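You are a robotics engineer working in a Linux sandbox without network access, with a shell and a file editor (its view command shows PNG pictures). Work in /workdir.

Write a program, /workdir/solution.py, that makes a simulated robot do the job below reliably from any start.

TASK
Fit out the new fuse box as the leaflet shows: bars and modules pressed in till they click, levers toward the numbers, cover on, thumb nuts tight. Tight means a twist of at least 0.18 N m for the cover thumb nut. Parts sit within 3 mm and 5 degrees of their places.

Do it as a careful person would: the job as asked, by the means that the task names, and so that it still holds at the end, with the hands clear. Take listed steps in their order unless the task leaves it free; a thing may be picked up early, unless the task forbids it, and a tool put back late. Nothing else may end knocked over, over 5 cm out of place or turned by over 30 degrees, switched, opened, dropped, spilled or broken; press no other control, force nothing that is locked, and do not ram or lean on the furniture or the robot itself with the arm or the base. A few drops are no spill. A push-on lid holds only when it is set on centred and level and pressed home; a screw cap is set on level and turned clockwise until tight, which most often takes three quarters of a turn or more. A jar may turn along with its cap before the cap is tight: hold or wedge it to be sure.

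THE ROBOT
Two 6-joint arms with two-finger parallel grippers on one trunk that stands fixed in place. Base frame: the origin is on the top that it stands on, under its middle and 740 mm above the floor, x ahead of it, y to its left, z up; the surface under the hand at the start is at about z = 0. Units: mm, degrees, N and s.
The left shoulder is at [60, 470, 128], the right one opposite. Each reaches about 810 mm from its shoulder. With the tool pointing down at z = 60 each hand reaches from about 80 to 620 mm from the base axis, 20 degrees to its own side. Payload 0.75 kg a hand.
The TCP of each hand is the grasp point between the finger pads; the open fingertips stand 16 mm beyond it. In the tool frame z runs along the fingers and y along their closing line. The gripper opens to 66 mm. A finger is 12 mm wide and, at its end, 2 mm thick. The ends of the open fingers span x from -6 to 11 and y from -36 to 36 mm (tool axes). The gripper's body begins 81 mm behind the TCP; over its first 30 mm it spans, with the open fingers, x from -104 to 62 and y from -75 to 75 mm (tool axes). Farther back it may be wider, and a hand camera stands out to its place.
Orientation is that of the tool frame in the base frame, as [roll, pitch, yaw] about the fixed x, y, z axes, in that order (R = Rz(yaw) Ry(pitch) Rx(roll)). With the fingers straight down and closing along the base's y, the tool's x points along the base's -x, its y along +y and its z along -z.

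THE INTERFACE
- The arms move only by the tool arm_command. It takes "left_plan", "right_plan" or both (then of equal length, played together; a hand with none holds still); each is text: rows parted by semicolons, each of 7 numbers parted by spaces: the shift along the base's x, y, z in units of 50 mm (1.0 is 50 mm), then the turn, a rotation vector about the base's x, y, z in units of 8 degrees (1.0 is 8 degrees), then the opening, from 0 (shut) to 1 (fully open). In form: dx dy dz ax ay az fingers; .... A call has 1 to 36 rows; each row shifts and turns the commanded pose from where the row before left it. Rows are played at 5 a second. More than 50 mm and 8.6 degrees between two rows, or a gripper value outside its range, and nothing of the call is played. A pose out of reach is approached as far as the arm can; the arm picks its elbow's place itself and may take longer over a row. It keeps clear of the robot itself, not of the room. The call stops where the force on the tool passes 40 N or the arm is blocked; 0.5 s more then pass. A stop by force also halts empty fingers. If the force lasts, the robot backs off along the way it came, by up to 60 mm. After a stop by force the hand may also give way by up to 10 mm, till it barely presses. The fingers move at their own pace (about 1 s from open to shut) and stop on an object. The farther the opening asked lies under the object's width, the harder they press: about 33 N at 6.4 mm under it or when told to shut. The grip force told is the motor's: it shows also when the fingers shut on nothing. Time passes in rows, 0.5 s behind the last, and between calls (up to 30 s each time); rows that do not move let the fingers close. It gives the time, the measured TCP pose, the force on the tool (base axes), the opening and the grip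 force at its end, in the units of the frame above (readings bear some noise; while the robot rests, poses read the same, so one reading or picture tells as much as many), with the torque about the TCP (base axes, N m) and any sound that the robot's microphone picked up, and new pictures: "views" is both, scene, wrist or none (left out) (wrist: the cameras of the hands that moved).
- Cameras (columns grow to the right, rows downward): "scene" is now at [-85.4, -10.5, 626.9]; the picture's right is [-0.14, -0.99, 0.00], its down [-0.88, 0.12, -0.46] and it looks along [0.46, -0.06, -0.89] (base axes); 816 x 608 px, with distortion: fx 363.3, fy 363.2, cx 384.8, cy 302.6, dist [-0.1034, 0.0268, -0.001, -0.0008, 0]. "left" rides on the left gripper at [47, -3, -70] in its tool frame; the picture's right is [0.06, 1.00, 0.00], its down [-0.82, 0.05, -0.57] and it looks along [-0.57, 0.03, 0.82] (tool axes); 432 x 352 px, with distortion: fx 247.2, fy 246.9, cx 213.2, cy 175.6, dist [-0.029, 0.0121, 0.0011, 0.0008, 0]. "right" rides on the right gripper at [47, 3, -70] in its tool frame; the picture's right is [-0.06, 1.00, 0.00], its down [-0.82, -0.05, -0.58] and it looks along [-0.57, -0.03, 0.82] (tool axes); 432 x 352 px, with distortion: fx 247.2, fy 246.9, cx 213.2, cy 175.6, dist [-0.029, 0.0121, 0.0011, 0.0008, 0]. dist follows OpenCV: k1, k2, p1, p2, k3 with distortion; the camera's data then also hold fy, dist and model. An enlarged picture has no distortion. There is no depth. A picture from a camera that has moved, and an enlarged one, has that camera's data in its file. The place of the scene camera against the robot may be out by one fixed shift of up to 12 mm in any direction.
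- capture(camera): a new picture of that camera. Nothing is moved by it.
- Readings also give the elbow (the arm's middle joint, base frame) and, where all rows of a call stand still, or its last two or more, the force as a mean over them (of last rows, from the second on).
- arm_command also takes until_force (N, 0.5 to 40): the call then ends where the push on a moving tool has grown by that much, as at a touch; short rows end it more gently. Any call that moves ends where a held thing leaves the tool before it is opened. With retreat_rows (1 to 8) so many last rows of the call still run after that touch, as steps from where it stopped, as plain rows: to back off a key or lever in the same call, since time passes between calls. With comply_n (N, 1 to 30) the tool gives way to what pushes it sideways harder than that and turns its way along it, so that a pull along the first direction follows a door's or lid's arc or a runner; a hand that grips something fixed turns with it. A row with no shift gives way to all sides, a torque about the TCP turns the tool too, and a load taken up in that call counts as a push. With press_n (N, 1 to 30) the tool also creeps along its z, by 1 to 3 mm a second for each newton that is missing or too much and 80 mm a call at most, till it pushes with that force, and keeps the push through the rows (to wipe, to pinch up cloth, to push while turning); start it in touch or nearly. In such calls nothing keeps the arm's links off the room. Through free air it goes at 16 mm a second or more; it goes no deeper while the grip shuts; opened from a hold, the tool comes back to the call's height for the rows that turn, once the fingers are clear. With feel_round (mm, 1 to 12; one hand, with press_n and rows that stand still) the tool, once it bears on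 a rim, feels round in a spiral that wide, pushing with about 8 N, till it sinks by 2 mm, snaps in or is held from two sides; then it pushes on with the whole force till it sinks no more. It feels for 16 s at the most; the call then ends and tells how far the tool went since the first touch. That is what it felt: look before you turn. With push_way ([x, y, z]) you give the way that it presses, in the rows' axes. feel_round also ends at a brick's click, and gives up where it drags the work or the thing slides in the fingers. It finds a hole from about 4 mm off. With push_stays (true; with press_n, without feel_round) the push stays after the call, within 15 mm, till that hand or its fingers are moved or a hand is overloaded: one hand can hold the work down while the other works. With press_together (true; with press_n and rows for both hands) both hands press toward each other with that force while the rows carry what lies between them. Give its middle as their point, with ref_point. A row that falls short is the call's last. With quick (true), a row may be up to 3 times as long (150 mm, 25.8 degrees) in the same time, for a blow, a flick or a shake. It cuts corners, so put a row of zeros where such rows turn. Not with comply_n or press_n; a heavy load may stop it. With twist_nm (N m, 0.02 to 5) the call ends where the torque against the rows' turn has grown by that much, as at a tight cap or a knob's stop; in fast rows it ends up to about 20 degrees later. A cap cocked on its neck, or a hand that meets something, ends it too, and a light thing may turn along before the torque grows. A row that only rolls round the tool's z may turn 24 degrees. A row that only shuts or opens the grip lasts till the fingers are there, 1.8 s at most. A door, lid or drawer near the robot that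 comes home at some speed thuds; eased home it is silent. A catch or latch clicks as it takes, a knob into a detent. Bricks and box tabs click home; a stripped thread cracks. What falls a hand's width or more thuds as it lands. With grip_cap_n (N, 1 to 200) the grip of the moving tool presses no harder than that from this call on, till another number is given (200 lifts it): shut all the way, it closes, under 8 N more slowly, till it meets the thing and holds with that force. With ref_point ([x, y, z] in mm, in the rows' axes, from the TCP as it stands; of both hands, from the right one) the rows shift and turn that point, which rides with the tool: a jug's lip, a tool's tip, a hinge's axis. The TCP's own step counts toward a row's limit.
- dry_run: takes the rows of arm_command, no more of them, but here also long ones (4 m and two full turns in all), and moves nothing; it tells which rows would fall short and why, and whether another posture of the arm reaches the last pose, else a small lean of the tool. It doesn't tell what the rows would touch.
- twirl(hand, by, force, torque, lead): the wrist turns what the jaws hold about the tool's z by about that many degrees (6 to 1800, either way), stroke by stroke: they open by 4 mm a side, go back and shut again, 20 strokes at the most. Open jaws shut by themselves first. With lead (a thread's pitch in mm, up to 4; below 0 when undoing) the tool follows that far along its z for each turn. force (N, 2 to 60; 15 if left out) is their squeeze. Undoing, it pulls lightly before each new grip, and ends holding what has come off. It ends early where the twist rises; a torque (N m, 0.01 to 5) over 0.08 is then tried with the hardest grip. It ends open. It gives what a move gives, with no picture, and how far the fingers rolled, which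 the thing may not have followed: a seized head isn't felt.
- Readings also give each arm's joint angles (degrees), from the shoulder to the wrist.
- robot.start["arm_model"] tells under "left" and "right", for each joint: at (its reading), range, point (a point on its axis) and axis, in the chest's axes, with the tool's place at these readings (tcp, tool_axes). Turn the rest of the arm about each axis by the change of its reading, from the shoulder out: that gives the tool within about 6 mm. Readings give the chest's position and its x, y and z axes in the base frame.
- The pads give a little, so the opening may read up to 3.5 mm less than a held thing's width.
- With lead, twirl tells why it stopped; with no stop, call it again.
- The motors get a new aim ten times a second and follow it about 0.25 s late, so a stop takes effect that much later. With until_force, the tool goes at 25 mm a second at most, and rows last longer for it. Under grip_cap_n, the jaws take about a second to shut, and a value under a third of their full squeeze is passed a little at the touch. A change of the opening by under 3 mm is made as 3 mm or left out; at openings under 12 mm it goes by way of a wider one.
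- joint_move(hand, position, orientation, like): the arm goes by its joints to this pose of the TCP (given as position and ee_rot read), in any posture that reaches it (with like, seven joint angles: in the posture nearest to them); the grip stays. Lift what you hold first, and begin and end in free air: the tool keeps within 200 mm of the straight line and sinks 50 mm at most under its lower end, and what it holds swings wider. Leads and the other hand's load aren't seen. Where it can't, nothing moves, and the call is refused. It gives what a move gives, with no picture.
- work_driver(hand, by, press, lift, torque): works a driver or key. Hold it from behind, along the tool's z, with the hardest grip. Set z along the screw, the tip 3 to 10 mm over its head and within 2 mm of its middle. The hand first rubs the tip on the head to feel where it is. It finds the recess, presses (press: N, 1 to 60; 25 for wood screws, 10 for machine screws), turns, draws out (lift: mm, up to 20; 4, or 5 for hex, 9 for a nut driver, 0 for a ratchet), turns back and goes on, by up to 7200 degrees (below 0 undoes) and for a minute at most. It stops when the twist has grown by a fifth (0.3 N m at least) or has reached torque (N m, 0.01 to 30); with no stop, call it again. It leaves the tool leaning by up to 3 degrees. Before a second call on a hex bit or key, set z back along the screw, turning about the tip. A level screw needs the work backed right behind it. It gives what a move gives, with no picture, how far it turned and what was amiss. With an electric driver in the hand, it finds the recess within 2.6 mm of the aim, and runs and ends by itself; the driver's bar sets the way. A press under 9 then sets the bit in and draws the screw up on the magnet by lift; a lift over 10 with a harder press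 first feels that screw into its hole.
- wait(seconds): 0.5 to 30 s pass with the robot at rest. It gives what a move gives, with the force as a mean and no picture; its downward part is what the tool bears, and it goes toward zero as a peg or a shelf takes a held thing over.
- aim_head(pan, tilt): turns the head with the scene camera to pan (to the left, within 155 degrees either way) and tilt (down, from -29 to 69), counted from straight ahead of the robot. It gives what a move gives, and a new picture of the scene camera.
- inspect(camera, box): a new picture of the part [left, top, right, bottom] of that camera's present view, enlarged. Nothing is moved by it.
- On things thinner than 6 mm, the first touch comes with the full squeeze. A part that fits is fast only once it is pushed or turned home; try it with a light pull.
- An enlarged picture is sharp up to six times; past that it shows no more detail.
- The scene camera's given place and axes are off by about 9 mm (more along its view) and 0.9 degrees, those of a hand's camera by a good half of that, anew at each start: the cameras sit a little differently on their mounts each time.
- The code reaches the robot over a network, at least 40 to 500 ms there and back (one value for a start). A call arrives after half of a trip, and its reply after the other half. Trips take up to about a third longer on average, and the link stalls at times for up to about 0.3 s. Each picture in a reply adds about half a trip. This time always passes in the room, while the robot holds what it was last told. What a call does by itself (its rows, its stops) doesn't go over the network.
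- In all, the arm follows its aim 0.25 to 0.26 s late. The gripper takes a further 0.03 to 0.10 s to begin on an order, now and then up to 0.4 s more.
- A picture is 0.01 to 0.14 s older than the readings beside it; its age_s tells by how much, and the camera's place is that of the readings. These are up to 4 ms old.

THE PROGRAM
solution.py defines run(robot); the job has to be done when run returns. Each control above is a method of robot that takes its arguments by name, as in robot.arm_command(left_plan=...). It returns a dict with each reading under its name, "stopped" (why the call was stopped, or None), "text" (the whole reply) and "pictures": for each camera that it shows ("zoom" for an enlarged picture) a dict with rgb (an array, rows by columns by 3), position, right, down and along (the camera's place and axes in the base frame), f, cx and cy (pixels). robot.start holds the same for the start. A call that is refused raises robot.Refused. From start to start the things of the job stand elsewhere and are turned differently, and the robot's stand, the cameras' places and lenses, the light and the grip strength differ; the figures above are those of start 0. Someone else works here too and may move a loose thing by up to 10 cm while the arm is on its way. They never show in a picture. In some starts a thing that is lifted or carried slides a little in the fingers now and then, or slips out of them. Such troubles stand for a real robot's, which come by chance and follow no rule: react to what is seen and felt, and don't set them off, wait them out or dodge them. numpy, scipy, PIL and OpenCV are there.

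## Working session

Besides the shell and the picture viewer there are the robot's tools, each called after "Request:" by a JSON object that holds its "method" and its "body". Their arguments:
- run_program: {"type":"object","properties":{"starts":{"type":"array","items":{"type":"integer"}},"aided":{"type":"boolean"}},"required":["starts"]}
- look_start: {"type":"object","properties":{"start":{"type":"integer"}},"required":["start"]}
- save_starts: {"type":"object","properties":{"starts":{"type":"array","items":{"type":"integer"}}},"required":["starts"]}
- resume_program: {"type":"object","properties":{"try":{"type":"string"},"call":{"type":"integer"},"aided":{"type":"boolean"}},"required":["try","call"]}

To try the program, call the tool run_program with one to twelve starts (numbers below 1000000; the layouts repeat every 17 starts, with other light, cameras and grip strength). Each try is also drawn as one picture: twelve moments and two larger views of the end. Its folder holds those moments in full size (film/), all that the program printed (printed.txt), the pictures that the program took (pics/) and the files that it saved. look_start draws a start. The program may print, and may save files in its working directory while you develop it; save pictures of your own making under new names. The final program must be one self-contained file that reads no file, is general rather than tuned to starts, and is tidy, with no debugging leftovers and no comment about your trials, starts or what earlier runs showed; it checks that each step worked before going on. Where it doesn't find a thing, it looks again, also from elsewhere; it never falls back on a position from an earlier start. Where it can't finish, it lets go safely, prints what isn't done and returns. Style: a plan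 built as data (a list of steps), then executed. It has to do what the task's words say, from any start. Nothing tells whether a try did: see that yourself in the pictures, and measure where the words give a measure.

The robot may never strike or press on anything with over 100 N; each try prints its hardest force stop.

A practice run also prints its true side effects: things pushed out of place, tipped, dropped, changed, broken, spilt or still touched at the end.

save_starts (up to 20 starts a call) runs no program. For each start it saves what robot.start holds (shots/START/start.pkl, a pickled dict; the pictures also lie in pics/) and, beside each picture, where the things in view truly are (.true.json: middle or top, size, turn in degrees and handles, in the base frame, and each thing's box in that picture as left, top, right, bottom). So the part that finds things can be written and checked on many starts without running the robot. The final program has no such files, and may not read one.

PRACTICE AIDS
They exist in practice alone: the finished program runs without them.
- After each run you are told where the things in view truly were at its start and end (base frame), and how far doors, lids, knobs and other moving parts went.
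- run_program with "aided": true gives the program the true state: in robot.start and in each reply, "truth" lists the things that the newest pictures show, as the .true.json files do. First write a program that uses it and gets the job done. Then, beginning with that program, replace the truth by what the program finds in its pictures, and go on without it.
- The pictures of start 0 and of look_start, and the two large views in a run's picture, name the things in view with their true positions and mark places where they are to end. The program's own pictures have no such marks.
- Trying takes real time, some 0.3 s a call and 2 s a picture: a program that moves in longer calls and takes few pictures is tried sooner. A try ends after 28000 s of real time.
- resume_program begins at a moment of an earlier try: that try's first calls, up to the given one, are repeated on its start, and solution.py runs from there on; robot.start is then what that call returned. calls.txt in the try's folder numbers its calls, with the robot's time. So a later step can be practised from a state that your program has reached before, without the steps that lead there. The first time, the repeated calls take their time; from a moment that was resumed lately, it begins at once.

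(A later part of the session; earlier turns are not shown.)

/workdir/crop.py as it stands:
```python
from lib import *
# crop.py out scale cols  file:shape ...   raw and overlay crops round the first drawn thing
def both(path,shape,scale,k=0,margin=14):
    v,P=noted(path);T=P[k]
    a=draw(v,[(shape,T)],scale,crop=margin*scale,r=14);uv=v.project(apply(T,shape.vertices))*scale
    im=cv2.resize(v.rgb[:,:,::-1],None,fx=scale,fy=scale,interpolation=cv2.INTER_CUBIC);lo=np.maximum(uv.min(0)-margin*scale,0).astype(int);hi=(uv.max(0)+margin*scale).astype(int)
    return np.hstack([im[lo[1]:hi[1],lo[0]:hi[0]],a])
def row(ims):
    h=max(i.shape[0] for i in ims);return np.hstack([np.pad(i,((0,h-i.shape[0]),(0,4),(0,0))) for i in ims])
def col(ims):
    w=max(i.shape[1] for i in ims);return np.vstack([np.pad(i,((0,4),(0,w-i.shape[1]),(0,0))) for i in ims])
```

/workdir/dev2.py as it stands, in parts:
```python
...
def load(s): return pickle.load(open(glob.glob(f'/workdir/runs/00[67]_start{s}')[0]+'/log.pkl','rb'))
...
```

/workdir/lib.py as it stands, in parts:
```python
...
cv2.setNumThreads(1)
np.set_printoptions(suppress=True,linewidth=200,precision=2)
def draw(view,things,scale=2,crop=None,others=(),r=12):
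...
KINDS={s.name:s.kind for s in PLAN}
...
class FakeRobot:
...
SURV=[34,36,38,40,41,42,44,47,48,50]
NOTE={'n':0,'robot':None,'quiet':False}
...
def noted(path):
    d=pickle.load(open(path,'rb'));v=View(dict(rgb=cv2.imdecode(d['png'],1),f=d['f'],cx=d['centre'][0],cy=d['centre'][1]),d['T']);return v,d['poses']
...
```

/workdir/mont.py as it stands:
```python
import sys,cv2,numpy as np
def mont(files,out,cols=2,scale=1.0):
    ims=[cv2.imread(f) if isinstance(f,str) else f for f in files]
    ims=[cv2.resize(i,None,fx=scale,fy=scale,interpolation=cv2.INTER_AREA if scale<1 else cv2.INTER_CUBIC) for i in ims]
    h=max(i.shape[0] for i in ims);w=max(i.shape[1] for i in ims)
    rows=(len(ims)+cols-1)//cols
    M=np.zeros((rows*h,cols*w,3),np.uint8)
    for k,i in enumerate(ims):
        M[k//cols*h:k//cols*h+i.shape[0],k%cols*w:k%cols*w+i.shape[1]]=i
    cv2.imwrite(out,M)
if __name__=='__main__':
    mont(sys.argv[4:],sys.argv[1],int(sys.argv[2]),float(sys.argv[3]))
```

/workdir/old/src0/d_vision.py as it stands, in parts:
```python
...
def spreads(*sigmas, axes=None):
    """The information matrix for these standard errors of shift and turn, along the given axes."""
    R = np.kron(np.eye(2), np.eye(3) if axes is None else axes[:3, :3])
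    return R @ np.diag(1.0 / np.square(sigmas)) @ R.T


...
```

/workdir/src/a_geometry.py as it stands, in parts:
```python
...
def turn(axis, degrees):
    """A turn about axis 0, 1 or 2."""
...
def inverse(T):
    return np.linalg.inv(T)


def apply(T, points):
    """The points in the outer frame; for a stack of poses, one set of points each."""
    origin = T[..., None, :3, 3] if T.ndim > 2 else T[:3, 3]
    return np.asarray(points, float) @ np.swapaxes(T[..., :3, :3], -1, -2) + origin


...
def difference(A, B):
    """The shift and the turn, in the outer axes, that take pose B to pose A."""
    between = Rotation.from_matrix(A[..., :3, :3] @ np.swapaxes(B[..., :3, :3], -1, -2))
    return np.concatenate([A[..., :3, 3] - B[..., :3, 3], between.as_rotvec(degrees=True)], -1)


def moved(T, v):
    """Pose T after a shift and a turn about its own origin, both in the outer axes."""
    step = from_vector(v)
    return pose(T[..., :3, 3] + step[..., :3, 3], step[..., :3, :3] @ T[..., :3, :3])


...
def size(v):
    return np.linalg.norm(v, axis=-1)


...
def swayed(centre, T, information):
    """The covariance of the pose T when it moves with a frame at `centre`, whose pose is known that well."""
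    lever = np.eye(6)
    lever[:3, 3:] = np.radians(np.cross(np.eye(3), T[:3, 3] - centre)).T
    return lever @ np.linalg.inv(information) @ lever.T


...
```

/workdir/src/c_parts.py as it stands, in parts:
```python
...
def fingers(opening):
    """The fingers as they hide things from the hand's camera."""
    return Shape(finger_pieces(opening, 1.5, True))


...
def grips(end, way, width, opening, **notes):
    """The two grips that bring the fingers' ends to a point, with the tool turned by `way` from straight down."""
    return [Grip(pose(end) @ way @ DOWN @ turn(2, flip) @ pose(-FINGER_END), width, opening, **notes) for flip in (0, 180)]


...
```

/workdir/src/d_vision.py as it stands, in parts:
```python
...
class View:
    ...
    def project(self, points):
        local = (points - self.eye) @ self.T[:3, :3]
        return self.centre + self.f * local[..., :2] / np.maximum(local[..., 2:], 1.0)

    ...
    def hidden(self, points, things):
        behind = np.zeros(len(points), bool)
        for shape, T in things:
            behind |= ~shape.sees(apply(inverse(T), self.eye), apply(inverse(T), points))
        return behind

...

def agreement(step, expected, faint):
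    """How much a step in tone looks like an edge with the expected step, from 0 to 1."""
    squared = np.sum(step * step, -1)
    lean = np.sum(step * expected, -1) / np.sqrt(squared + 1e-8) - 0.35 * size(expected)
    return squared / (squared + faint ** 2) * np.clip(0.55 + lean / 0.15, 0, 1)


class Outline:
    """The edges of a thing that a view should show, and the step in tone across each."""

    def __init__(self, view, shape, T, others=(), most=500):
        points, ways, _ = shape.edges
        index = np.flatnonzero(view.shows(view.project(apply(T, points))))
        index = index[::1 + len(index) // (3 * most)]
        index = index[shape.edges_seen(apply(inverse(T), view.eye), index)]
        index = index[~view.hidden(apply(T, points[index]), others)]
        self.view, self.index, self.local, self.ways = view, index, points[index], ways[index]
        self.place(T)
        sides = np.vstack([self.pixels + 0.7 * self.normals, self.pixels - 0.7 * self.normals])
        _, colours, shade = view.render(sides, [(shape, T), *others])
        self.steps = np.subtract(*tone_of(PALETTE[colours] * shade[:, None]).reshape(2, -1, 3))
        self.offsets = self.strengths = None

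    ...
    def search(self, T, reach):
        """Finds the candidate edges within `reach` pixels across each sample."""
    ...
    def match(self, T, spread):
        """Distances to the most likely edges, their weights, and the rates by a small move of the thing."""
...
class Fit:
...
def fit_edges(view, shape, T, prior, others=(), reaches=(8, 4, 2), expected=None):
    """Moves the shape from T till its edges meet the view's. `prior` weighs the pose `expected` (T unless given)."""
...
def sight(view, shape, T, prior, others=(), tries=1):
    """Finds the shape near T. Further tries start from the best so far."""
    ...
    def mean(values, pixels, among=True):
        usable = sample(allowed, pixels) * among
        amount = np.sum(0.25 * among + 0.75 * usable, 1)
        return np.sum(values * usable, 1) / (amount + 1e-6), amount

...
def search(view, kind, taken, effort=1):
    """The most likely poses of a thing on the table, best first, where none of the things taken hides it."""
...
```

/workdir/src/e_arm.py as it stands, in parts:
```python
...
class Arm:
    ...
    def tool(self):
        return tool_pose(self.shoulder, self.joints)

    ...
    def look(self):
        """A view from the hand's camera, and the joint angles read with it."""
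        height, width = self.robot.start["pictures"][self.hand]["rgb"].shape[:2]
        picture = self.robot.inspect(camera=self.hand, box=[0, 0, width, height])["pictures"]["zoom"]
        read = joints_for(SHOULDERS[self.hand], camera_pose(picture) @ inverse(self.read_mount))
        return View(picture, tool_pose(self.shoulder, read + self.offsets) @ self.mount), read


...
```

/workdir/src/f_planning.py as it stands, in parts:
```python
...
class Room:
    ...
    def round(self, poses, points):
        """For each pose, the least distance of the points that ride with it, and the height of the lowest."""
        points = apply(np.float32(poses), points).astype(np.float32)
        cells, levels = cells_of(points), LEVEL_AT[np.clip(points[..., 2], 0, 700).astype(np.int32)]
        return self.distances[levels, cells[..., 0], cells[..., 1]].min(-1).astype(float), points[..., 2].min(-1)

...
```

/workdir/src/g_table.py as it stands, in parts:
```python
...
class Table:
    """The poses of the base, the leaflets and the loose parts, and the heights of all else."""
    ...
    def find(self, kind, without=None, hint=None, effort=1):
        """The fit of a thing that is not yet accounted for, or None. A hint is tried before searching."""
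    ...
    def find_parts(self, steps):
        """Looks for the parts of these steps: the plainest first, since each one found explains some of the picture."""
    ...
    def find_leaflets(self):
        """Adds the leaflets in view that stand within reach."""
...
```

```bash
cd /workdir/runs/026_start17 && sed -n '528,556p' log.txt | cut -c1-150; cd /workdir; R=runs/026_start17; python3 mont.py view/a.png 4 0.5 $R/n0612.jpg $R/n0614.jpg $R/n0615.jpg $R/n0616.jpg $R/n0648.jpg $R/n0650.jpg $R/n0655.jpg $R/n0658.jpg
```

```text
527 c643 t746 loose blank module 0.60 0.60 0.78 [ 0.1 -0.1 -0.   0.  -0.1  0.1]
528 c643 t746 grip [ 0.1 -0.7 -0.1 -0.2  0.2  0.2]
529 c645 t748 load 0.54 0.55 43.80 [-1.9 -0.7  0.7 -0.2 -1.2  0.2]
530 c647 t750 load 0.57 0.53 43.80 [ 0.2 -0.2 -0.   0.3  0.2  0. ]
531 c649 t756 load 0.72 0.72 43.80 [ 0.5 -0.1 -0.2  0.1  0.4  0.1]
532 c651 t760 down [ 0.8  0.7 -1.2 -0.  -0.3  0.2] [-0.1, 0.8, 2.5]
533 c655 t763 loose blank module 0.48 0.49 0.98 [-0.1 -1.   0.1  0.2  0.2  0.5]
534 c656 t764 leg blank module right 1 1.33 True [ 224.7 -160.6   23.3] [0. 0. 1.]
535 c658 t771 loose blank module 0.47 0.47 0.98 [ 0.5  0.5 -0.3 -0.1  0.5 -0.3]
536 c659 t773 at 28 [ 0.8 -1.3  0.4  0.2 -0.1 -0.3] [0.1, 0.5, 1.5]
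537 c660 t773 loose blank module 0.44 0.43 0.98 [ 0.3 -0.1  0.1  0.  -0.2  0.1]
538 c661 t775 at 10 [ 1.  -0.1 -0.4  0.1  0.1 -0.3] [0.1, -0.8, 2.3]
539 c662 t775 loose blank module 0.34 0.32 0.97 [ 0.5 -0.1 -0.1 -0.8 -0.  -0.3]
540 c663 t777 at 0 [ 0.6 -0.4  0.6 -0.1  0.2  0.1] [0.4, -0.5, 0.9]
541 c664 t777 loose blank module 0.31 0.28 0.96 [-0.2 -0.2  0.3 -0.2 -0.2  0.1]
542 c664 t777 grip [ 0.6 -0.1  0.4 -0.1 -0.4  0.1]
543 c666 t778 load 0.29 0.37 43.80 [  0.8   1.    5.7  -0.8 -11.2  -0.1]
544 c668 t780 load 0.38 0.70 43.80 [-6.3 -0.3 -0.5  0.2 -5.3  0.1]
545 c670 t785 load 0.31 0.51 43.80 [13.2 -0.6  2.5  0.4  5.6 -0.3]
546 c670 t785 base 0.33 [-0.7 -0.3  0.1  0.1  0.1 -0.1]
547 c670 t785 hover [19.3  0.4 97.5  0.4 -5.2  0.1]
548 c672 t787 load 0.05 0.49 43.80 [12.9  0.   0.7  0.2  4.9  0.1]
549 c672 t787 base 0.31 [ 0.9 -0.1  0.4 -0.1 -0.2 -0. ]
550 c672 t787 line 6.00 82 [14.6 -1.4  0.9 -0.  -4.9  0.1]
551 c674 t789 load 0.06 0.52 43.80 [12.8  1.3 -2.7 -0.   4.9  0.4]
552 c674 t789 base 0.33 [-0.2  0.3 -0.1  0.2  0.1  0.1]
553 c674 t789 line 6.00 82 [13.  -3.   4.3 -0.2 -5.3 -0.5]
554 c676 t790 load 0.16 0.49 43.80 [-12.6  -0.5  11.7   0.1 -13.7   0.1]
555 c676 t790 base 0.31 [ 0.2 -0.2  0.   0.2 -0.   0. ]
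```

View /workdir/view/a.png

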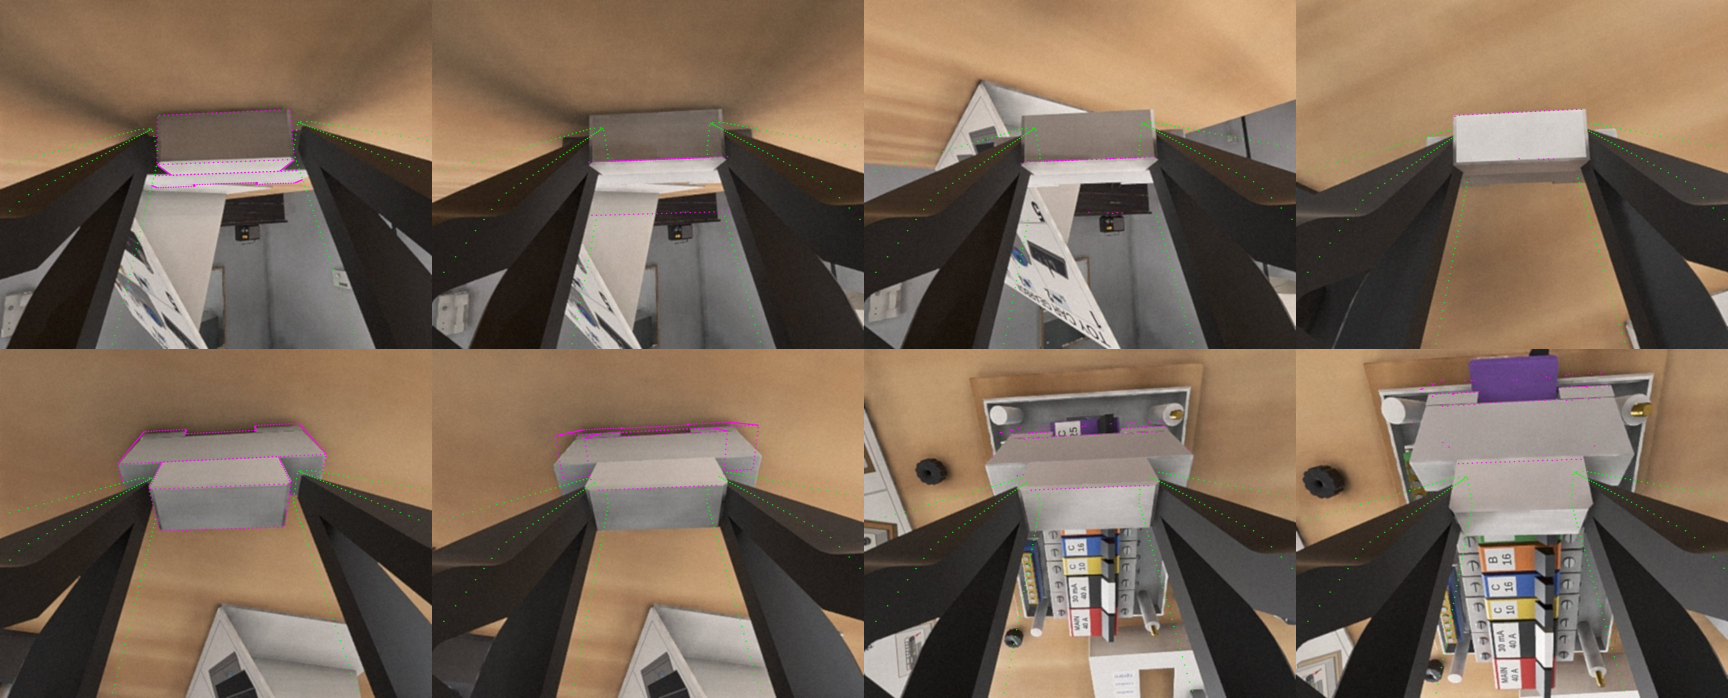

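```bash
cd /workdir && cat > t20.py <<'E'
from crop import *
R='runs/026_start17/';sh=KINDS['blank module'].shape
ims=[]
for a,b in ((612,614),(648,650),(541,543)):
    v,P=noted(R+'n%04d.pkl'%b);v0,P0=noted(R+'n%04d.pkl'%a)
    print(difference(P[0],P0[0]),difference(v.T,v0.T))
    for T in (P0[0],P[0]):
        im=cv2.resize(v.rgb[:,:,::-1],None,fx=3,fy=3,interpolation=cv2.INTER_CUBIC)
        o=Outline(v,sh,T,[(fingers(44),P[1])],2000);o.search(T,2);d,w,_=o.match(T,0.8)
        print(len(w),w.mean(),w.sum())
        for (x,y),k in zip((o.pixels+.5)*3-.5,w): cv2.circle(im,(int(x*16),int(y*16)),24,(0,int(255*k),int(255*(1-k))),-1,cv2.LINE_AA,4)
        ims.append(im[180:700,300:1050])
cv2.imwrite('view/a.png',col([row(ims[i:i+2]) for i in (0,2,4)]))
E
python3 t20.py
```

```text
[-1.54  2.54  1.94 10.5   7.56  0.27] [ 0.06 -0.04 -0.4   0.07 -0.31 -0.18]
183 0.3263339962895095 59.719121320980236
164 0.8123300755583623 133.22213239157142
[  1.71  -1.35  -6.47 -12.97  -2.76  -0.24] [ 0.1   0.09 -0.21 -0.   -0.02 -0.07]
314 0.2230807938552214 70.04736927053952
346 0.3265670760492223 112.99220831303091
[ 0.32  0.93 -6.23 -5.59 -9.86  0.37] [-0.1   0.2  -0.2  -0.06  0.01 -0.04]
300 0.2436513578209483 73.09540734628449
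346 0.3632114791810703 125.67117179665031
```

View /workdir/view/a.png

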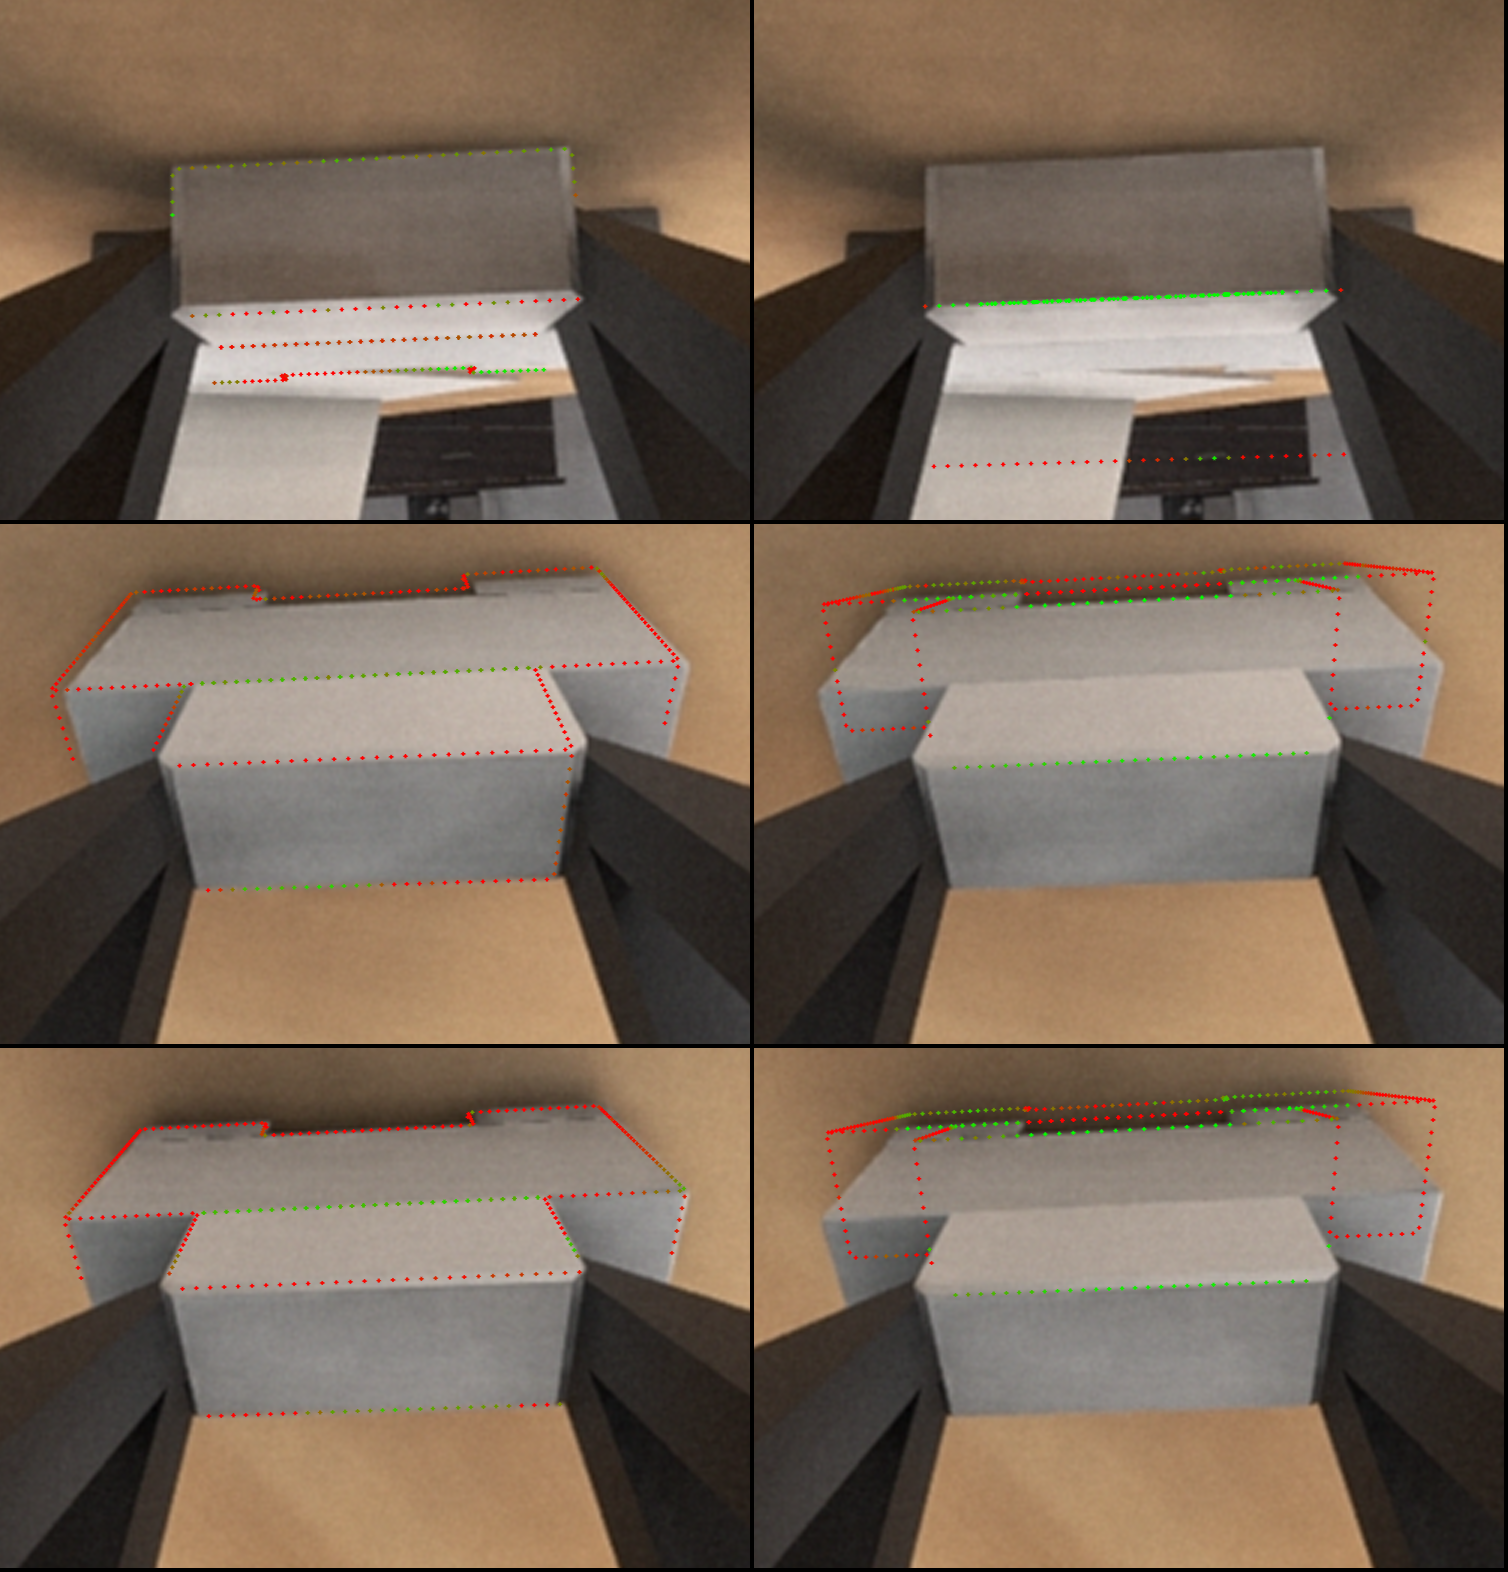

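```bash
cd /workdir
cat > bench.py <<'E'
"""recorded picks: for each the loose views, the load views (with the base pose where known)"""
from lib import *
import re
def picks(run):
    out=[];step=None;cur=None;L=[l.split() for l in open(run+'/log.txt')]
    names=[s.name for s in PLAN];loose=[]
    for i,w in enumerate(L):
        t=' '.join(w[3:]);p=run+'/n%04d.pkl'%int(w[0])
        if t.startswith('leg '): step=[s for s in PLAN if t[4:].startswith(s.name)][0];loose=[];m=t[4+len(step.name):].split();gi=m[1]
        elif t.startswith('loose '): loose.append(p)
        elif t.startswith('grip '): cur=dict(step=step,grip=step.kind.grips[int(gi)],loose=list(loose),load=[],run=run);out.append(cur)
        elif t.startswith('load '):
            nb=run+'/n%04d.pkl'%int(L[i+1][0]) if L[i+1][3]=='base' else None
            cur['load'].append((p,nb,float(w[6])))
    return out
def poses(p): return pickle.load(open(p,'rb'))['poses']
def start_pose(pk):
    P=poses(pk['loose'][-1]);g=pk['grip'];off=difference(inverse(P[1])@P[0],inverse(g.T))
    return moved(inverse(g.T),off*(1,0,1,0,1,0))
E
cat > b1.py <<'E'
from bench import *
for run in sorted(glob.glob('runs/026_*')):
    for pk in picks(run):
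        H=start_pose(pk);d=np.array([difference(inverse(poses(p)[1])@poses(p)[0],H) for p,_,_ in pk['load']])
        print(run[-2:],pk['step'].name[:12].ljust(12),pk['step'].kind.grips.index(pk['grip']),len(d),d[0].round(1),d[min(2,len(d)-1)].round(1),np.abs(d).max(0).round(1)) if np.abs(d).max()>2 else 0
E
python3 b1.py
```

```text
Traceback (most recent call last):
  File "/workdir/b1.py", line 3, in <module>
    for pk in picks(run):
              ~~~~~^^^^^
  File "/workdir/bench.py", line 8, in picks
    t=' '.join(w[3:]);p=run+'/n%04d.pkl'%int(w[0])
                                         ~~~^^^^^^
ValueError: invalid literal for int() with base 10: '0.5'
```

```bash
cd /workdir && sed -i "s|for l in open(run+'/log.txt')\]|for l in open(run+'/log.txt') if re.match(r'\\\\d+ c\\\\d',l)]|" bench.py && sed -i 's/np.set_printoptions(suppress=True,linewidth=200/np.set_printoptions(suppress=True,linewidth=2000/' lib.py && python3 b1.py
```

```text
17 neutral bar  9 3 [-1.3  0.  -3.  -0.   0.1  0.3] [-1.5  0.  -2.8  0.3 -0.1  0.1] [1.5 0.1 3.1 0.3 0.1 0.3]
17 earth bar    37 3 [-1.2 -0.1  1.9 -0.1 -1.8 -0. ] [ 2.4  0.6 -2.7 -0.3 11.9 -0.1] [ 2.4  0.6  2.7  0.3 11.9  0.1]
17 blank module 10 3 [-2.3 -0.7  1.  -0.2 -1.3  0.2] [-1.8 -0.8  0.8 -0.2 -0.9  0.3] [2.3 0.9 1.  0.2 1.3 0.3]
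17 blank module 1 17 [  0.1   1.    6.   -0.8 -11.3  -0.1] [  7.1   0.1   8.1  -0.3 -11.   -0.4] [32.8  3.7 32.9  1.6 48.1  1.7]
17 blank module 10 3 [ 0.7  0.2 -3.6 -0.2 13.1 -0.1] [ -5.4   0.1 -11.2  -0.1 -10.   -0.1] [ 5.4  0.2 11.2  0.2 13.1  0.1]
17 blank module 1 24 [ -1.7   0.3   6.3  -0.2 -13.2   0. ] [ -1.6   0.2   6.3  -0.1 -13.1   0.1] [24.8  4.5  6.6  1.7 13.2  1. ]
19 neutral bar  37 3 [ 0.   0.5 -0.   0.   0.2  0.8] [ 0.8  0.6 -0.   0.1  7.8  0.8] [0.8 0.6 0.1 0.1 7.8 0.8]
19 earth bar    37 3 [-1.7  0.9  2.6 -0.7 -3.2 -0.1] [ 1.4  0.6 -0.6 -0.6 10.5 -0.2] [ 1.7  0.9  2.6  0.7 10.5  0.2]
19 earth bar    0 11 [-0.9 -0.3  0.5  0.1 -1.6  0. ] [-1.1 -0.3  0.7  0.2 -1.9  0.1] [1.2 0.4 0.8 0.2 2.6 0.2]
19 blank module 1 12 [ 1.3  0.2  0.2 -0.1  1.9  0.5] [ 1.5 -0.2  0.4  0.1  2.3  0.4] [1.8 0.5 0.4 0.6 2.6 0.6]
19 first thumb  5 6 [-0.7  0.3  1.9 -0.3  1.2 -0.1] [-1.   0.2  2.3 -0.1  1.4 -0.1] [1.  0.3 2.3 0.3 1.4 0.1]
22 earth bar    37 3 [-1.5  0.6  2.2 -0.1 -2.3 -0.1] [-0.2  0.2  1.5 -0.1 -1.5 -0. ] [1.5 0.6 2.2 0.2 2.5 0.1]
22 earth bar    1 10 [ 0.1  0.1  0.2 -0.1  0.1 -0. ] [ 0.2 -0.1  2.3  0.1  0.3  0.1] [1.7 0.2 2.5 0.6 1.7 0.3]
22 earth leakag 14 3 [-0.5 -0.5 -0.3  0.1 -0.1  0.1] [ 0.9 -0.3  1.8 -0.   2.4  0. ] [0.9 0.5 1.8 0.1 2.4 0.1]
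22 yellow break 3 8 [-0.2 -0.2 -0.1 -0.1 -0.2  0.1] [-0.5  0.1 -0.1 -0.1  0.   0.1] [0.6 0.2 3.  0.1 0.2 0.1]
22 blank module 1 11 [-0.2 -0.1  0.3 -0.2  0.2  0.2] [ 5.9  0.6  4.6 -1.1  7.3 -0.3] [5.9 0.6 4.6 1.1 7.3 0.3]
48 neutral bar  37 3 [ 0.1  0.2  0.1  0.2  0.7 -0. ] [ 0.1 -0.1 -0.   0.1  2.3 -0.1] [0.1 0.2 0.4 0.2 2.3 0.1]
48 neutral bar  0 9 [-0.1  0.1 -0.2  0.  -0.7 -0.3] [-0.1  0.1  1.   0.1 -0.8 -0.3] [0.5 0.2 1.1 0.4 2.1 0.4]
48 earth bar    37 3 [-0.1  0.1  0.1  0.1 -0.1 -0. ] [ 1.2 -0.3 -0.7  0.3  2.1  0.1] [1.2 0.3 0.7 0.3 2.1 0.1]
```

```bash
cd /workdir && cp -r src /workdir/old/src_026 && python3 - <<'E'
import re
p='src/d_vision.py';s=open(p).read()
s=s.replace('''def agreement(step, expected, faint):
    """How much a step in tone looks like an edge with the expected step, from 0 to 1."""
    squared = np.sum(step * step, -1)
    lean = np.sum(step * expected, -1) / np.sqrt(squared + 1e-8) - 0.35 * size(expected)
    return squared / (squared + faint ** 2) * np.clip(0.55 + lean / 0.15, 0, 1)
''','''def agreement(step, expected, faint):
    """How much a step in tone looks like an edge with the expected step, from 0 to 1.

    Shadows change the brightness much more than the hue, so only a great step in brightness is relied on."""
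    squared, brightness = np.sum(step * step, -1), expected.mean(-1, keepdims=True)
    step = step - DAMP * step.mean(-1, keepdims=True)
    expected = expected - brightness + (1 - DAMP) * (brightness - np.clip(brightness, -SOFT, SOFT))
    lean = np.sum(step * expected, -1) / (size(step) + 1e-4) - 0.35 * size(expected)
    return squared / (squared + faint ** 2) * np.clip(LEVEL + lean / SLOPE, 0, 1)


DAMP, SOFT, LEVEL, SLOPE, THIN = 0.6, 0.3, 0.6, 0.15, 3.0
''')
s=s.replace('''        index = index[~view.hidden(apply(T, points[index]), others)]
''','''        index = index[~view.hidden(apply(T, points[index]), others)]
        index = index[np.unique(view.project(apply(T, points[index])) // THIN @ (1, 1000), return_index=True)[1]]
''')
open(p,'w').write(s)
E
cat > b2.py <<'E'
# margin of the right pose over the best wrong pose, with the raw shape, in first load views
import bench,lib
from bench import *
def cases():
    for run in sorted(glob.glob('runs/026_*')):
        for pk in picks(run):
            if pk['step'].kind in (NUT,COVER): continue
            yield run,pk
def test(pk,k):
    p,nb,w=pk['load'][k];v,P=noted(p);tool=P[1];T=tool@start_pose(pk);sh=pk['step'].kind.shape;others=[(fingers(round(w)),tool)]
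    kept,slid=(np.linalg.inv(swayed(apply(tool,FINGER_END),T,spreads(*e,axes=tool))) for e in ((1,.8,1,.6,1.2,.6),(3.5,.6,3.5,.8,7,.8)))
    near=fit_edges(v,sh,T,kept,others,(5,3,2));wrong=0;hit=0
    for i in range(3):
        f=sight(v,sh,T,slid,others,2);d=apply(f.T,sh.vertices)-apply(near.T,sh.vertices)
        if size(d).mean()>3: wrong=max(wrong,f.quality)
        else: hit+=1
    return near.quality,wrong,hit,difference(inverse(tool)@near.T,inverse(tool)@T)
for par in eval(sys.argv[1]):
    lib.DAMP,lib.SOFT,lib.LEVEL,lib.SLOPE,lib.THIN=par;R=[]
    for run,pk in cases():
        for k in (0,1):
            q,w,h,d=test(pk,k);R.append((q,w,h,*d))
            if len(sys.argv)>2 and (w>0.85*q or q<0.35): print(run[-2:],pk['step'].name,pk['step'].kind.grips.index(pk['grip']),pk['load'][k][0][-8:],'%.2f %.2f'%(q,w),h,d.round(1))
    R=np.array(R);print(par,'q',np.percentile(R[:,0],[0,10,50]),'wrong>right',(R[:,1]>R[:,0]).sum(),'>1.15',(R[:,1]>1.15*R[:,0]).sum(),'hits',R[:,2].mean().round(2),'sd',R[:,3:].std(0),len(R),flush=True)
E
time (python3 b2.py "[(0,0,.55,.15,.01),(0,0,.55,.15,3)]" & python3 b2.py "[(.6,.3,.6,.15,3),(.6,.3,.7,.15,4)]" ; wait)
```

```text
Traceback (most recent call last):
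  File "/workdir/b2.py", line 22, in <module>
    q,w,h,d=test(pk,k);R.append((q,w,h,*d))
            ~~~~^^^^^^
  File "/workdir/b2.py", line 10, in test
    p,nb,w=pk['load'][k];v,P=noted(p);tool=P[1];T=tool@start_pose(pk);sh=pk['step'].kind.shape;others=[(fingers(round(w)),tool)]
           ~~~~~~~~~~^^^
IndexError: list index out of range
Traceback (most recent call last):
  File "/workdir/b2.py", line 22, in <module>
    q,w,h,d=test(pk,k);R.append((q,w,h,*d))
            ~~~~^^^^^^
  File "/workdir/b2.py", line 10, in test
    p,nb,w=pk['load'][k];v,P=noted(p);tool=P[1];T=tool@start_pose(pk);sh=pk['step'].kind.shape;others=[(fingers(round(w)),tool)]
           ~~~~~~~~~~^^^
IndexError: list index out of range

real	0m46.974s
user	1m9.722s
sys	0m2.630s
```

```bash
cd /workdir && sed -i "s/if pk\['step'\].kind in (NUT,COVER): continue/if pk['step'].kind in (NUT,COVER) or len(pk['load'])<2: continue/" b2.py && time (python3 b2.py "[(0,0,.55,.15,.01),(0,0,.55,.15,3)]" & python3 b2.py "[(.6,.3,.6,.15,3),(.6,.3,.7,.15,4)]" ; wait)
```

```text
(0.6, 0.3, 0.6, 0.15, 3) q [0.33 0.52 0.59] wrong>right 1 >1.15 0 hits 2.96 sd [0.64 0.34 0.65 0.29 0.54 0.2 ] 124
(0, 0, 0.55, 0.15, 0.01) q [0.19 0.41 0.54] wrong>right 6 >1.15 5 hits 2.81 sd [0.69 0.34 0.78 0.29 0.72 0.26] 124
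(0.6, 0.3, 0.7, 0.15, 4) q [0.39 0.53 0.61] wrong>right 1 >1.15 0 hits 2.97 sd [0.64 0.33 0.64 0.28 0.52 0.2 ] 124
(0, 0, 0.55, 0.15, 3) q [0.2  0.44 0.54] wrong>right 7 >1.15 6 hits 2.71 sd [0.72 0.36 0.78 0.29 0.78 0.25] 124
real	1m43.936s
user	2m33.561s
sys	0m5.314s
```

```bash
cd /workdir && time (python3 b2.py "[(.6,.3,.7,.15,3),(.75,.3,.7,.1,3)]" v & python3 b2.py "[(.5,.4,.75,.15,3),(.4,.4,.75,.2,3)]" ; wait); cat u2.py
```

```text
(0.5, 0.4, 0.75, 0.15, 3) q [0.38 0.54 0.61] wrong>right 1 >1.15 0 hits 2.93 sd [0.65 0.34 0.65 0.26 0.48 0.2 ] 124
17 blank module 10 0530.pkl 0.39 0.42 0 [-3.  -0.7  0.6 -0.2 -2.   0.1]
(0.6, 0.3, 0.7, 0.15, 3) q [0.38 0.54 0.61] wrong>right 1 >1.15 0 hits 2.94 sd [0.65 0.34 0.65 0.29 0.51 0.2 ] 124
17 blank module 10 0530.pkl 0.38 0.42 0 [-3.1 -0.8  0.5 -0.1 -2.1  0.1]
(0.75, 0.3, 0.7, 0.1, 3) q [0.37 0.56 0.64] wrong>right 1 >1.15 0 hits 2.95 sd [0.66 0.35 0.65 0.3  0.5  0.2 ] 124
(0.4, 0.4, 0.75, 0.2, 3) q [0.4  0.53 0.59] wrong>right 0 >1.15 0 hits 2.94 sd [0.64 0.33 0.66 0.25 0.47 0.21] 124
from lib import *
ims=[];NOTE['quiet']=True
for s in map(int,sys.argv[1:]):
    r=FakeRobot(s);t=Table(r,r.arms);t.view=t.look();t0=time.time();P=r.truth
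    f=t.find(BASE,effort=2);print(s,'base %.2f'%f.quality,difference(f.T,P['base']))
    t.correction=inverse(t.view.T)@P['base']@inverse(f.T)@t.view.T;t.base=P['base'];t.view=t.look()
    t.find_leaflets();t.find_parts(PLAN);t.map_clutter()
    for st in PLAN:
        if st not in t.loose: print(st.name,'NONE',end='; ');continue
        d=min([difference(t.loose[st]@turn(2,y),P[n]) for y in st.kind.symmetries for n in P if KINDS[n] is st.kind],key=size)
        if size(d[:3])>8 or (size(d[3:])>4 and st.kind is not NUT): print(st.name,'%d/%d'%(size(d[:3]),size(d[3:])),end='; ')
    print([T[:2,3].round() for T in t.leaflets],P.get('leaflet',np.eye(4))[:2,3],'%.1fs'%(time.time()-t0),r.n)
    pickle.dump((t.base,t.leaflets,t.clutter,{st.name:T for st,T in t.loose.items()}),open(f'surv{s}.pkl','wb'))
    H=np.maximum(t.clutter,relief(t.things()+FIXTURES+[(LEAFLET_STEPS,T) for T in t.leaflets]))
    im=cv2.applyColorMap(np.uint8(np.clip(np.sqrt(H)*16,0,255)),cv2.COLORMAP_TURBO)[::-1,::-1][20:360,100:-100];ims.append(im)
mont(ims,'view/a.png',2)
real	1m33.173s
user	2m34.552s
sys	0m4.907s
```

```bash
cd /workdir && cat > u3.py <<'E'
import lib
from lib import *
NOTE['quiet']=True
par=eval(sys.argv[1]);lib.DAMP,lib.SOFT,lib.LEVEL,lib.SLOPE,lib.THIN=par
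sc=[];lib.note=lambda *a,**k: sc.append(a[1:]) if a[0]=='find' else None
for s in SURV:
    r=FakeRobot(s);t=Table(r,r.arms);t.view=t.look();t0=time.time();P=r.truth;sc.clear()
    f=t.find(BASE,effort=2);out='%d base %.2f %.0f '%(s,f.quality,size(difference(f.T,P['base'])[3:]))
    t.correction=inverse(t.view.T)@P['base']@inverse(f.T)@t.view.T;t.base=P['base'];t.view=t.look()
    t.find_leaflets();t.find_parts(PLAN)
    for st in PLAN:
        if st not in t.loose: out+=st.name+' NONE; ';continue
        d=min([difference(t.loose[st]@turn(2,y),P[n]) for y in st.kind.symmetries for n in P if KINDS[n] is st.kind],key=size)
        if size(d[:3])>8 or (size(d[3:])>4 and st.kind is not NUT): out+=st.name+' %d/%d; '%(size(d[:3]),size(d[3:]))
    print(par,out,len(t.leaflets),'low',sorted((round(float(x[1]),2),x[0]) for x in sc)[:3],'%.0fs'%(time.time()-t0),flush=True)
E
time (python3 u3.py "(0,0,.55,.15,.01)" > /tmp/a & python3 u3.py "(.45,.4,.75,.18,3)" >/tmp/b; wait); cat /tmp/a /tmp/b
```

```text
(0, 0, 0.55, 0.15, 0.01) 34 base 0.45 0  1 low [(0.36, 'yellow'), (0.43, 'green'), (0.43, 'orange')] 39s
(0, 0, 0.55, 0.15, 0.01) 36 base 0.50 1  2 low [(0.34, 'green'), (0.35, 'green'), (0.4, 'yellow')] 31s
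(0, 0, 0.55, 0.15, 0.01) 38 base 0.47 1  2 low [(0.41, 'yellow'), (0.42, 'orange'), (0.45, 'purple')] 26s
(0, 0, 0.55, 0.15, 0.01) 40 base 0.45 1 neutral bar NONE;  2 low [(0.24, 'blue'), (0.3, 'blue'), (0.3, 'blue')] 35s
(0, 0, 0.55, 0.15, 0.01) 41 base 0.48 1  2 low [(0.34, 'green'), (0.35, 'green'), (0.39, 'green')] 36s
(0, 0, 0.55, 0.15, 0.01) 42 base 0.44 1  3 low [(0.11, 'dark'), (0.14, 'white'), (0.34, 'green')] 35s
(0, 0, 0.55, 0.15, 0.01) 44 base 0.50 1  2 low [(0.39, 'green'), (0.4, 'yellow'), (0.46, 'blue')] 27s
(0, 0, 0.55, 0.15, 0.01) 47 base 0.44 1  1 low [(0.32, 'yellow'), (0.36, 'green'), (0.36, 'yellow')] 31s
(0, 0, 0.55, 0.15, 0.01) 48 base 0.44 2  2 low [(0.36, 'yellow'), (0.36, 'yellow'), (0.39, 'green')] 32s
(0, 0, 0.55, 0.15, 0.01) 50 base 0.44 1  2 low [(0.37, 'yellow'), (0.4, 'steel'), (0.43, 'blue')] 28s
(0.45, 0.4, 0.75, 0.18, 3) 34 base 0.43 0  1 low [(0.42, 'steel'), (0.46, 'green'), (0.48, 'orange')] 47s
(0.45, 0.4, 0.75, 0.18, 3) 36 base 0.43 0  3 low [(0.4, 'green'), (0.4, 'yellow'), (0.41, 'steel')] 28s
(0.45, 0.4, 0.75, 0.18, 3) 38 base 0.44 1  2 low [(0.42, 'yellow'), (0.43, 'steel'), (0.47, 'dark')] 34s
(0.45, 0.4, 0.75, 0.18, 3) 40 base 0.44 1  2 low [(0.34, 'yellow'), (0.38, 'purple'), (0.41, 'green')] 37s
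(0.45, 0.4, 0.75, 0.18, 3) 41 base 0.43 1  2 low [(0.41, 'steel'), (0.43, 'yellow'), (0.45, 'green')] 32s
(0.45, 0.4, 0.75, 0.18, 3) 42 base 0.46 1  3 low [(0.35, 'green'), (0.36, 'green'), (0.44, 'blue')] 37s
(0.45, 0.4, 0.75, 0.18, 3) 44 base 0.54 1  2 low [(0.17, 'dark'), (0.45, 'yellow'), (0.46, 'dark')] 34s
(0.45, 0.4, 0.75, 0.18, 3) 47 base 0.44 1  1 low [(0.38, 'yellow'), (0.42, 'steel'), (0.43, 'blue')] 30s
(0.45, 0.4, 0.75, 0.18, 3) 48 base 0.44 2  2 low [(0.41, 'steel'), (0.44, 'green'), (0.45, 'dark')] 28s
(0.45, 0.4, 0.75, 0.18, 3) 50 base 0.42 2  2 low [(0.38, 'steel'), (0.42, 'green'), (0.44, 'orange')] 27s
real	5m35.794s
user	8m41.038s
sys	0m16.536s
```

```bash
cd /workdir && python3 - <<'E'
p='src/d_vision.py';s=open(p).read()
s=s.replace('''    step = step - DAMP * step.mean(-1, keepdims=True)
    expected = expected - brightness + (1 - DAMP) * (brightness - np.clip(brightness, -SOFT, SOFT))
''','''    step = step - 0.45 * step.mean(-1, keepdims=True)
    expected = expected - brightness + 0.55 * (brightness - np.clip(brightness, -0.4, 0.4))
''').replace("np.clip(LEVEL + lean / SLOPE, 0, 1)\n\n\nDAMP, SOFT, LEVEL, SLOPE, THIN = 0.6, 0.3, 0.6, 0.15, 3.0\n","np.clip(0.75 + lean / 0.18, 0, 1)\n").replace("// THIN @","// 3 @")
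open(p,'w').write(s)
E
for r in 19:775 19:777 19:779 19:780 19:781 19:827 19:829 19:831 19:832 19:833 22:859 22:861 22:863 22:864 22:865; do awk -v c="c${r#*:}" '$1==c{p=1;printf "%s %s ",c,$2;next} /^c[0-9]+ /{p=0} p&&/_position|_ee_rot|_force:|moment|allow/&&!/finger/{printf "%s ",$0}' runs/026_start${r%:*}/replies.txt | sed -E 's/(left|right)_position: \[40[0-9][^m]*moment: \[[^]]*\]//; s/(left|right)_//g; s/joints allow a turn about the tool.s z of//g'; echo; done
```

```text
c775 arm_command position: [172.6, 43.0, 112.8] ee_rot: [-178.0, 1.1, 130.5] force: [-0.7, 0.2, 1.2] moment: [0.05, 0.0, -0.02]  left : [200.0, -150.0] 
c777 arm_command position: [172.1, 42.7, 103.3] ee_rot: [-178.4, 1.0, 130.2] force: [-0.9, 5.0, 11.9] moment: [0.09, -0.01, 0.01]  left : [200.0, -150.0] 
c779 twirl position: [173.1, 41.0, 95.7] ee_rot: [178.4, 0.0, -47.1] force: [-0.9, 2.8, -0.5] moment: [-0.1, -0.07, 0.0]  
c780 twirl position: [170.1, 44.5, 93.5] ee_rot: [178.5, -0.2, -45.1] force: [0.1, -0.7, -0.9] moment: [-0.13, -0.02, 0.02]  
c781 twirl position: [174.1, 40.6, 95.6] ee_rot: [178.4, -0.2, -51.2] force: [-0.6, 1.9, 0.0] moment: [-0.02, 0.05, 0.0]  
c827 arm_command  position: [207.5, -157.8, 110.5] ee_rot: [-177.8, 3.8, 162.0] force: [0.3, 0.7, 1.8] moment: [-0.06, 0.06, 0.01] right : [80.0, -260.0] 
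c829 arm_command  position: [206.8, -157.9, 101.1] ee_rot: [-177.4, 3.7, 162.0] force: [-1.2, -2.7, 13.1] moment: [-0.09, 0.14, 0.01] right : [80.0, -260.0] 
c831 twirl  position: [206.0, -157.3, 97.6] ee_rot: [178.6, 4.6, 105.2] force: [0.3, -0.1, -0.8] moment: [-0.05, 0.01, -0.01] 
c832 twirl  position: [206.5, -158.0, 95.2] ee_rot: [178.2, 4.3, 97.2] force: [0.4, -0.3, 0.6] moment: [-0.07, 0.07, -0.03] 
c833 twirl  position: [207.6, -157.1, 94.9] ee_rot: [-175.6, 0.9, -164.5] force: [1.0, -0.5, 0.2] moment: [-0.06, 0.0, -0.02] 
c859 arm_command position: [298.0, 133.3, 116.6] ee_rot: [178.4, -1.2, 38.0] force: [0.9, -0.7, 0.6] moment: [0.09, 0.05, -0.03]  left : [90.0, -260.0] 
c861 arm_command position: [296.4, 133.6, 105.7] ee_rot: [178.4, -1.1, 38.1] force: [-1.3, 2.1, 11.6] moment: [0.24, 0.08, -0.03]  left : [80.0, -260.0] 
c863 twirl position: [295.7, 134.8, 96.2] ee_rot: [-178.4, -0.7, -19.2] force: [0.5, -0.2, -0.1] moment: [-0.03, 0.03, 0.01]  
c864 twirl position: [295.4, 134.0, 92.9] ee_rot: [-178.7, -0.9, -27.9] force: [-0.5, 0.1, 0.3] moment: [0.07, 0.01, -0.01]  
c865 twirl position: [291.1, 130.1, 93.5] ee_rot: [179.0, -1.3, 68.3] force: [-0.6, 1.1, -1.1] moment: [-0.09, -0.01, 0.0]  
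```

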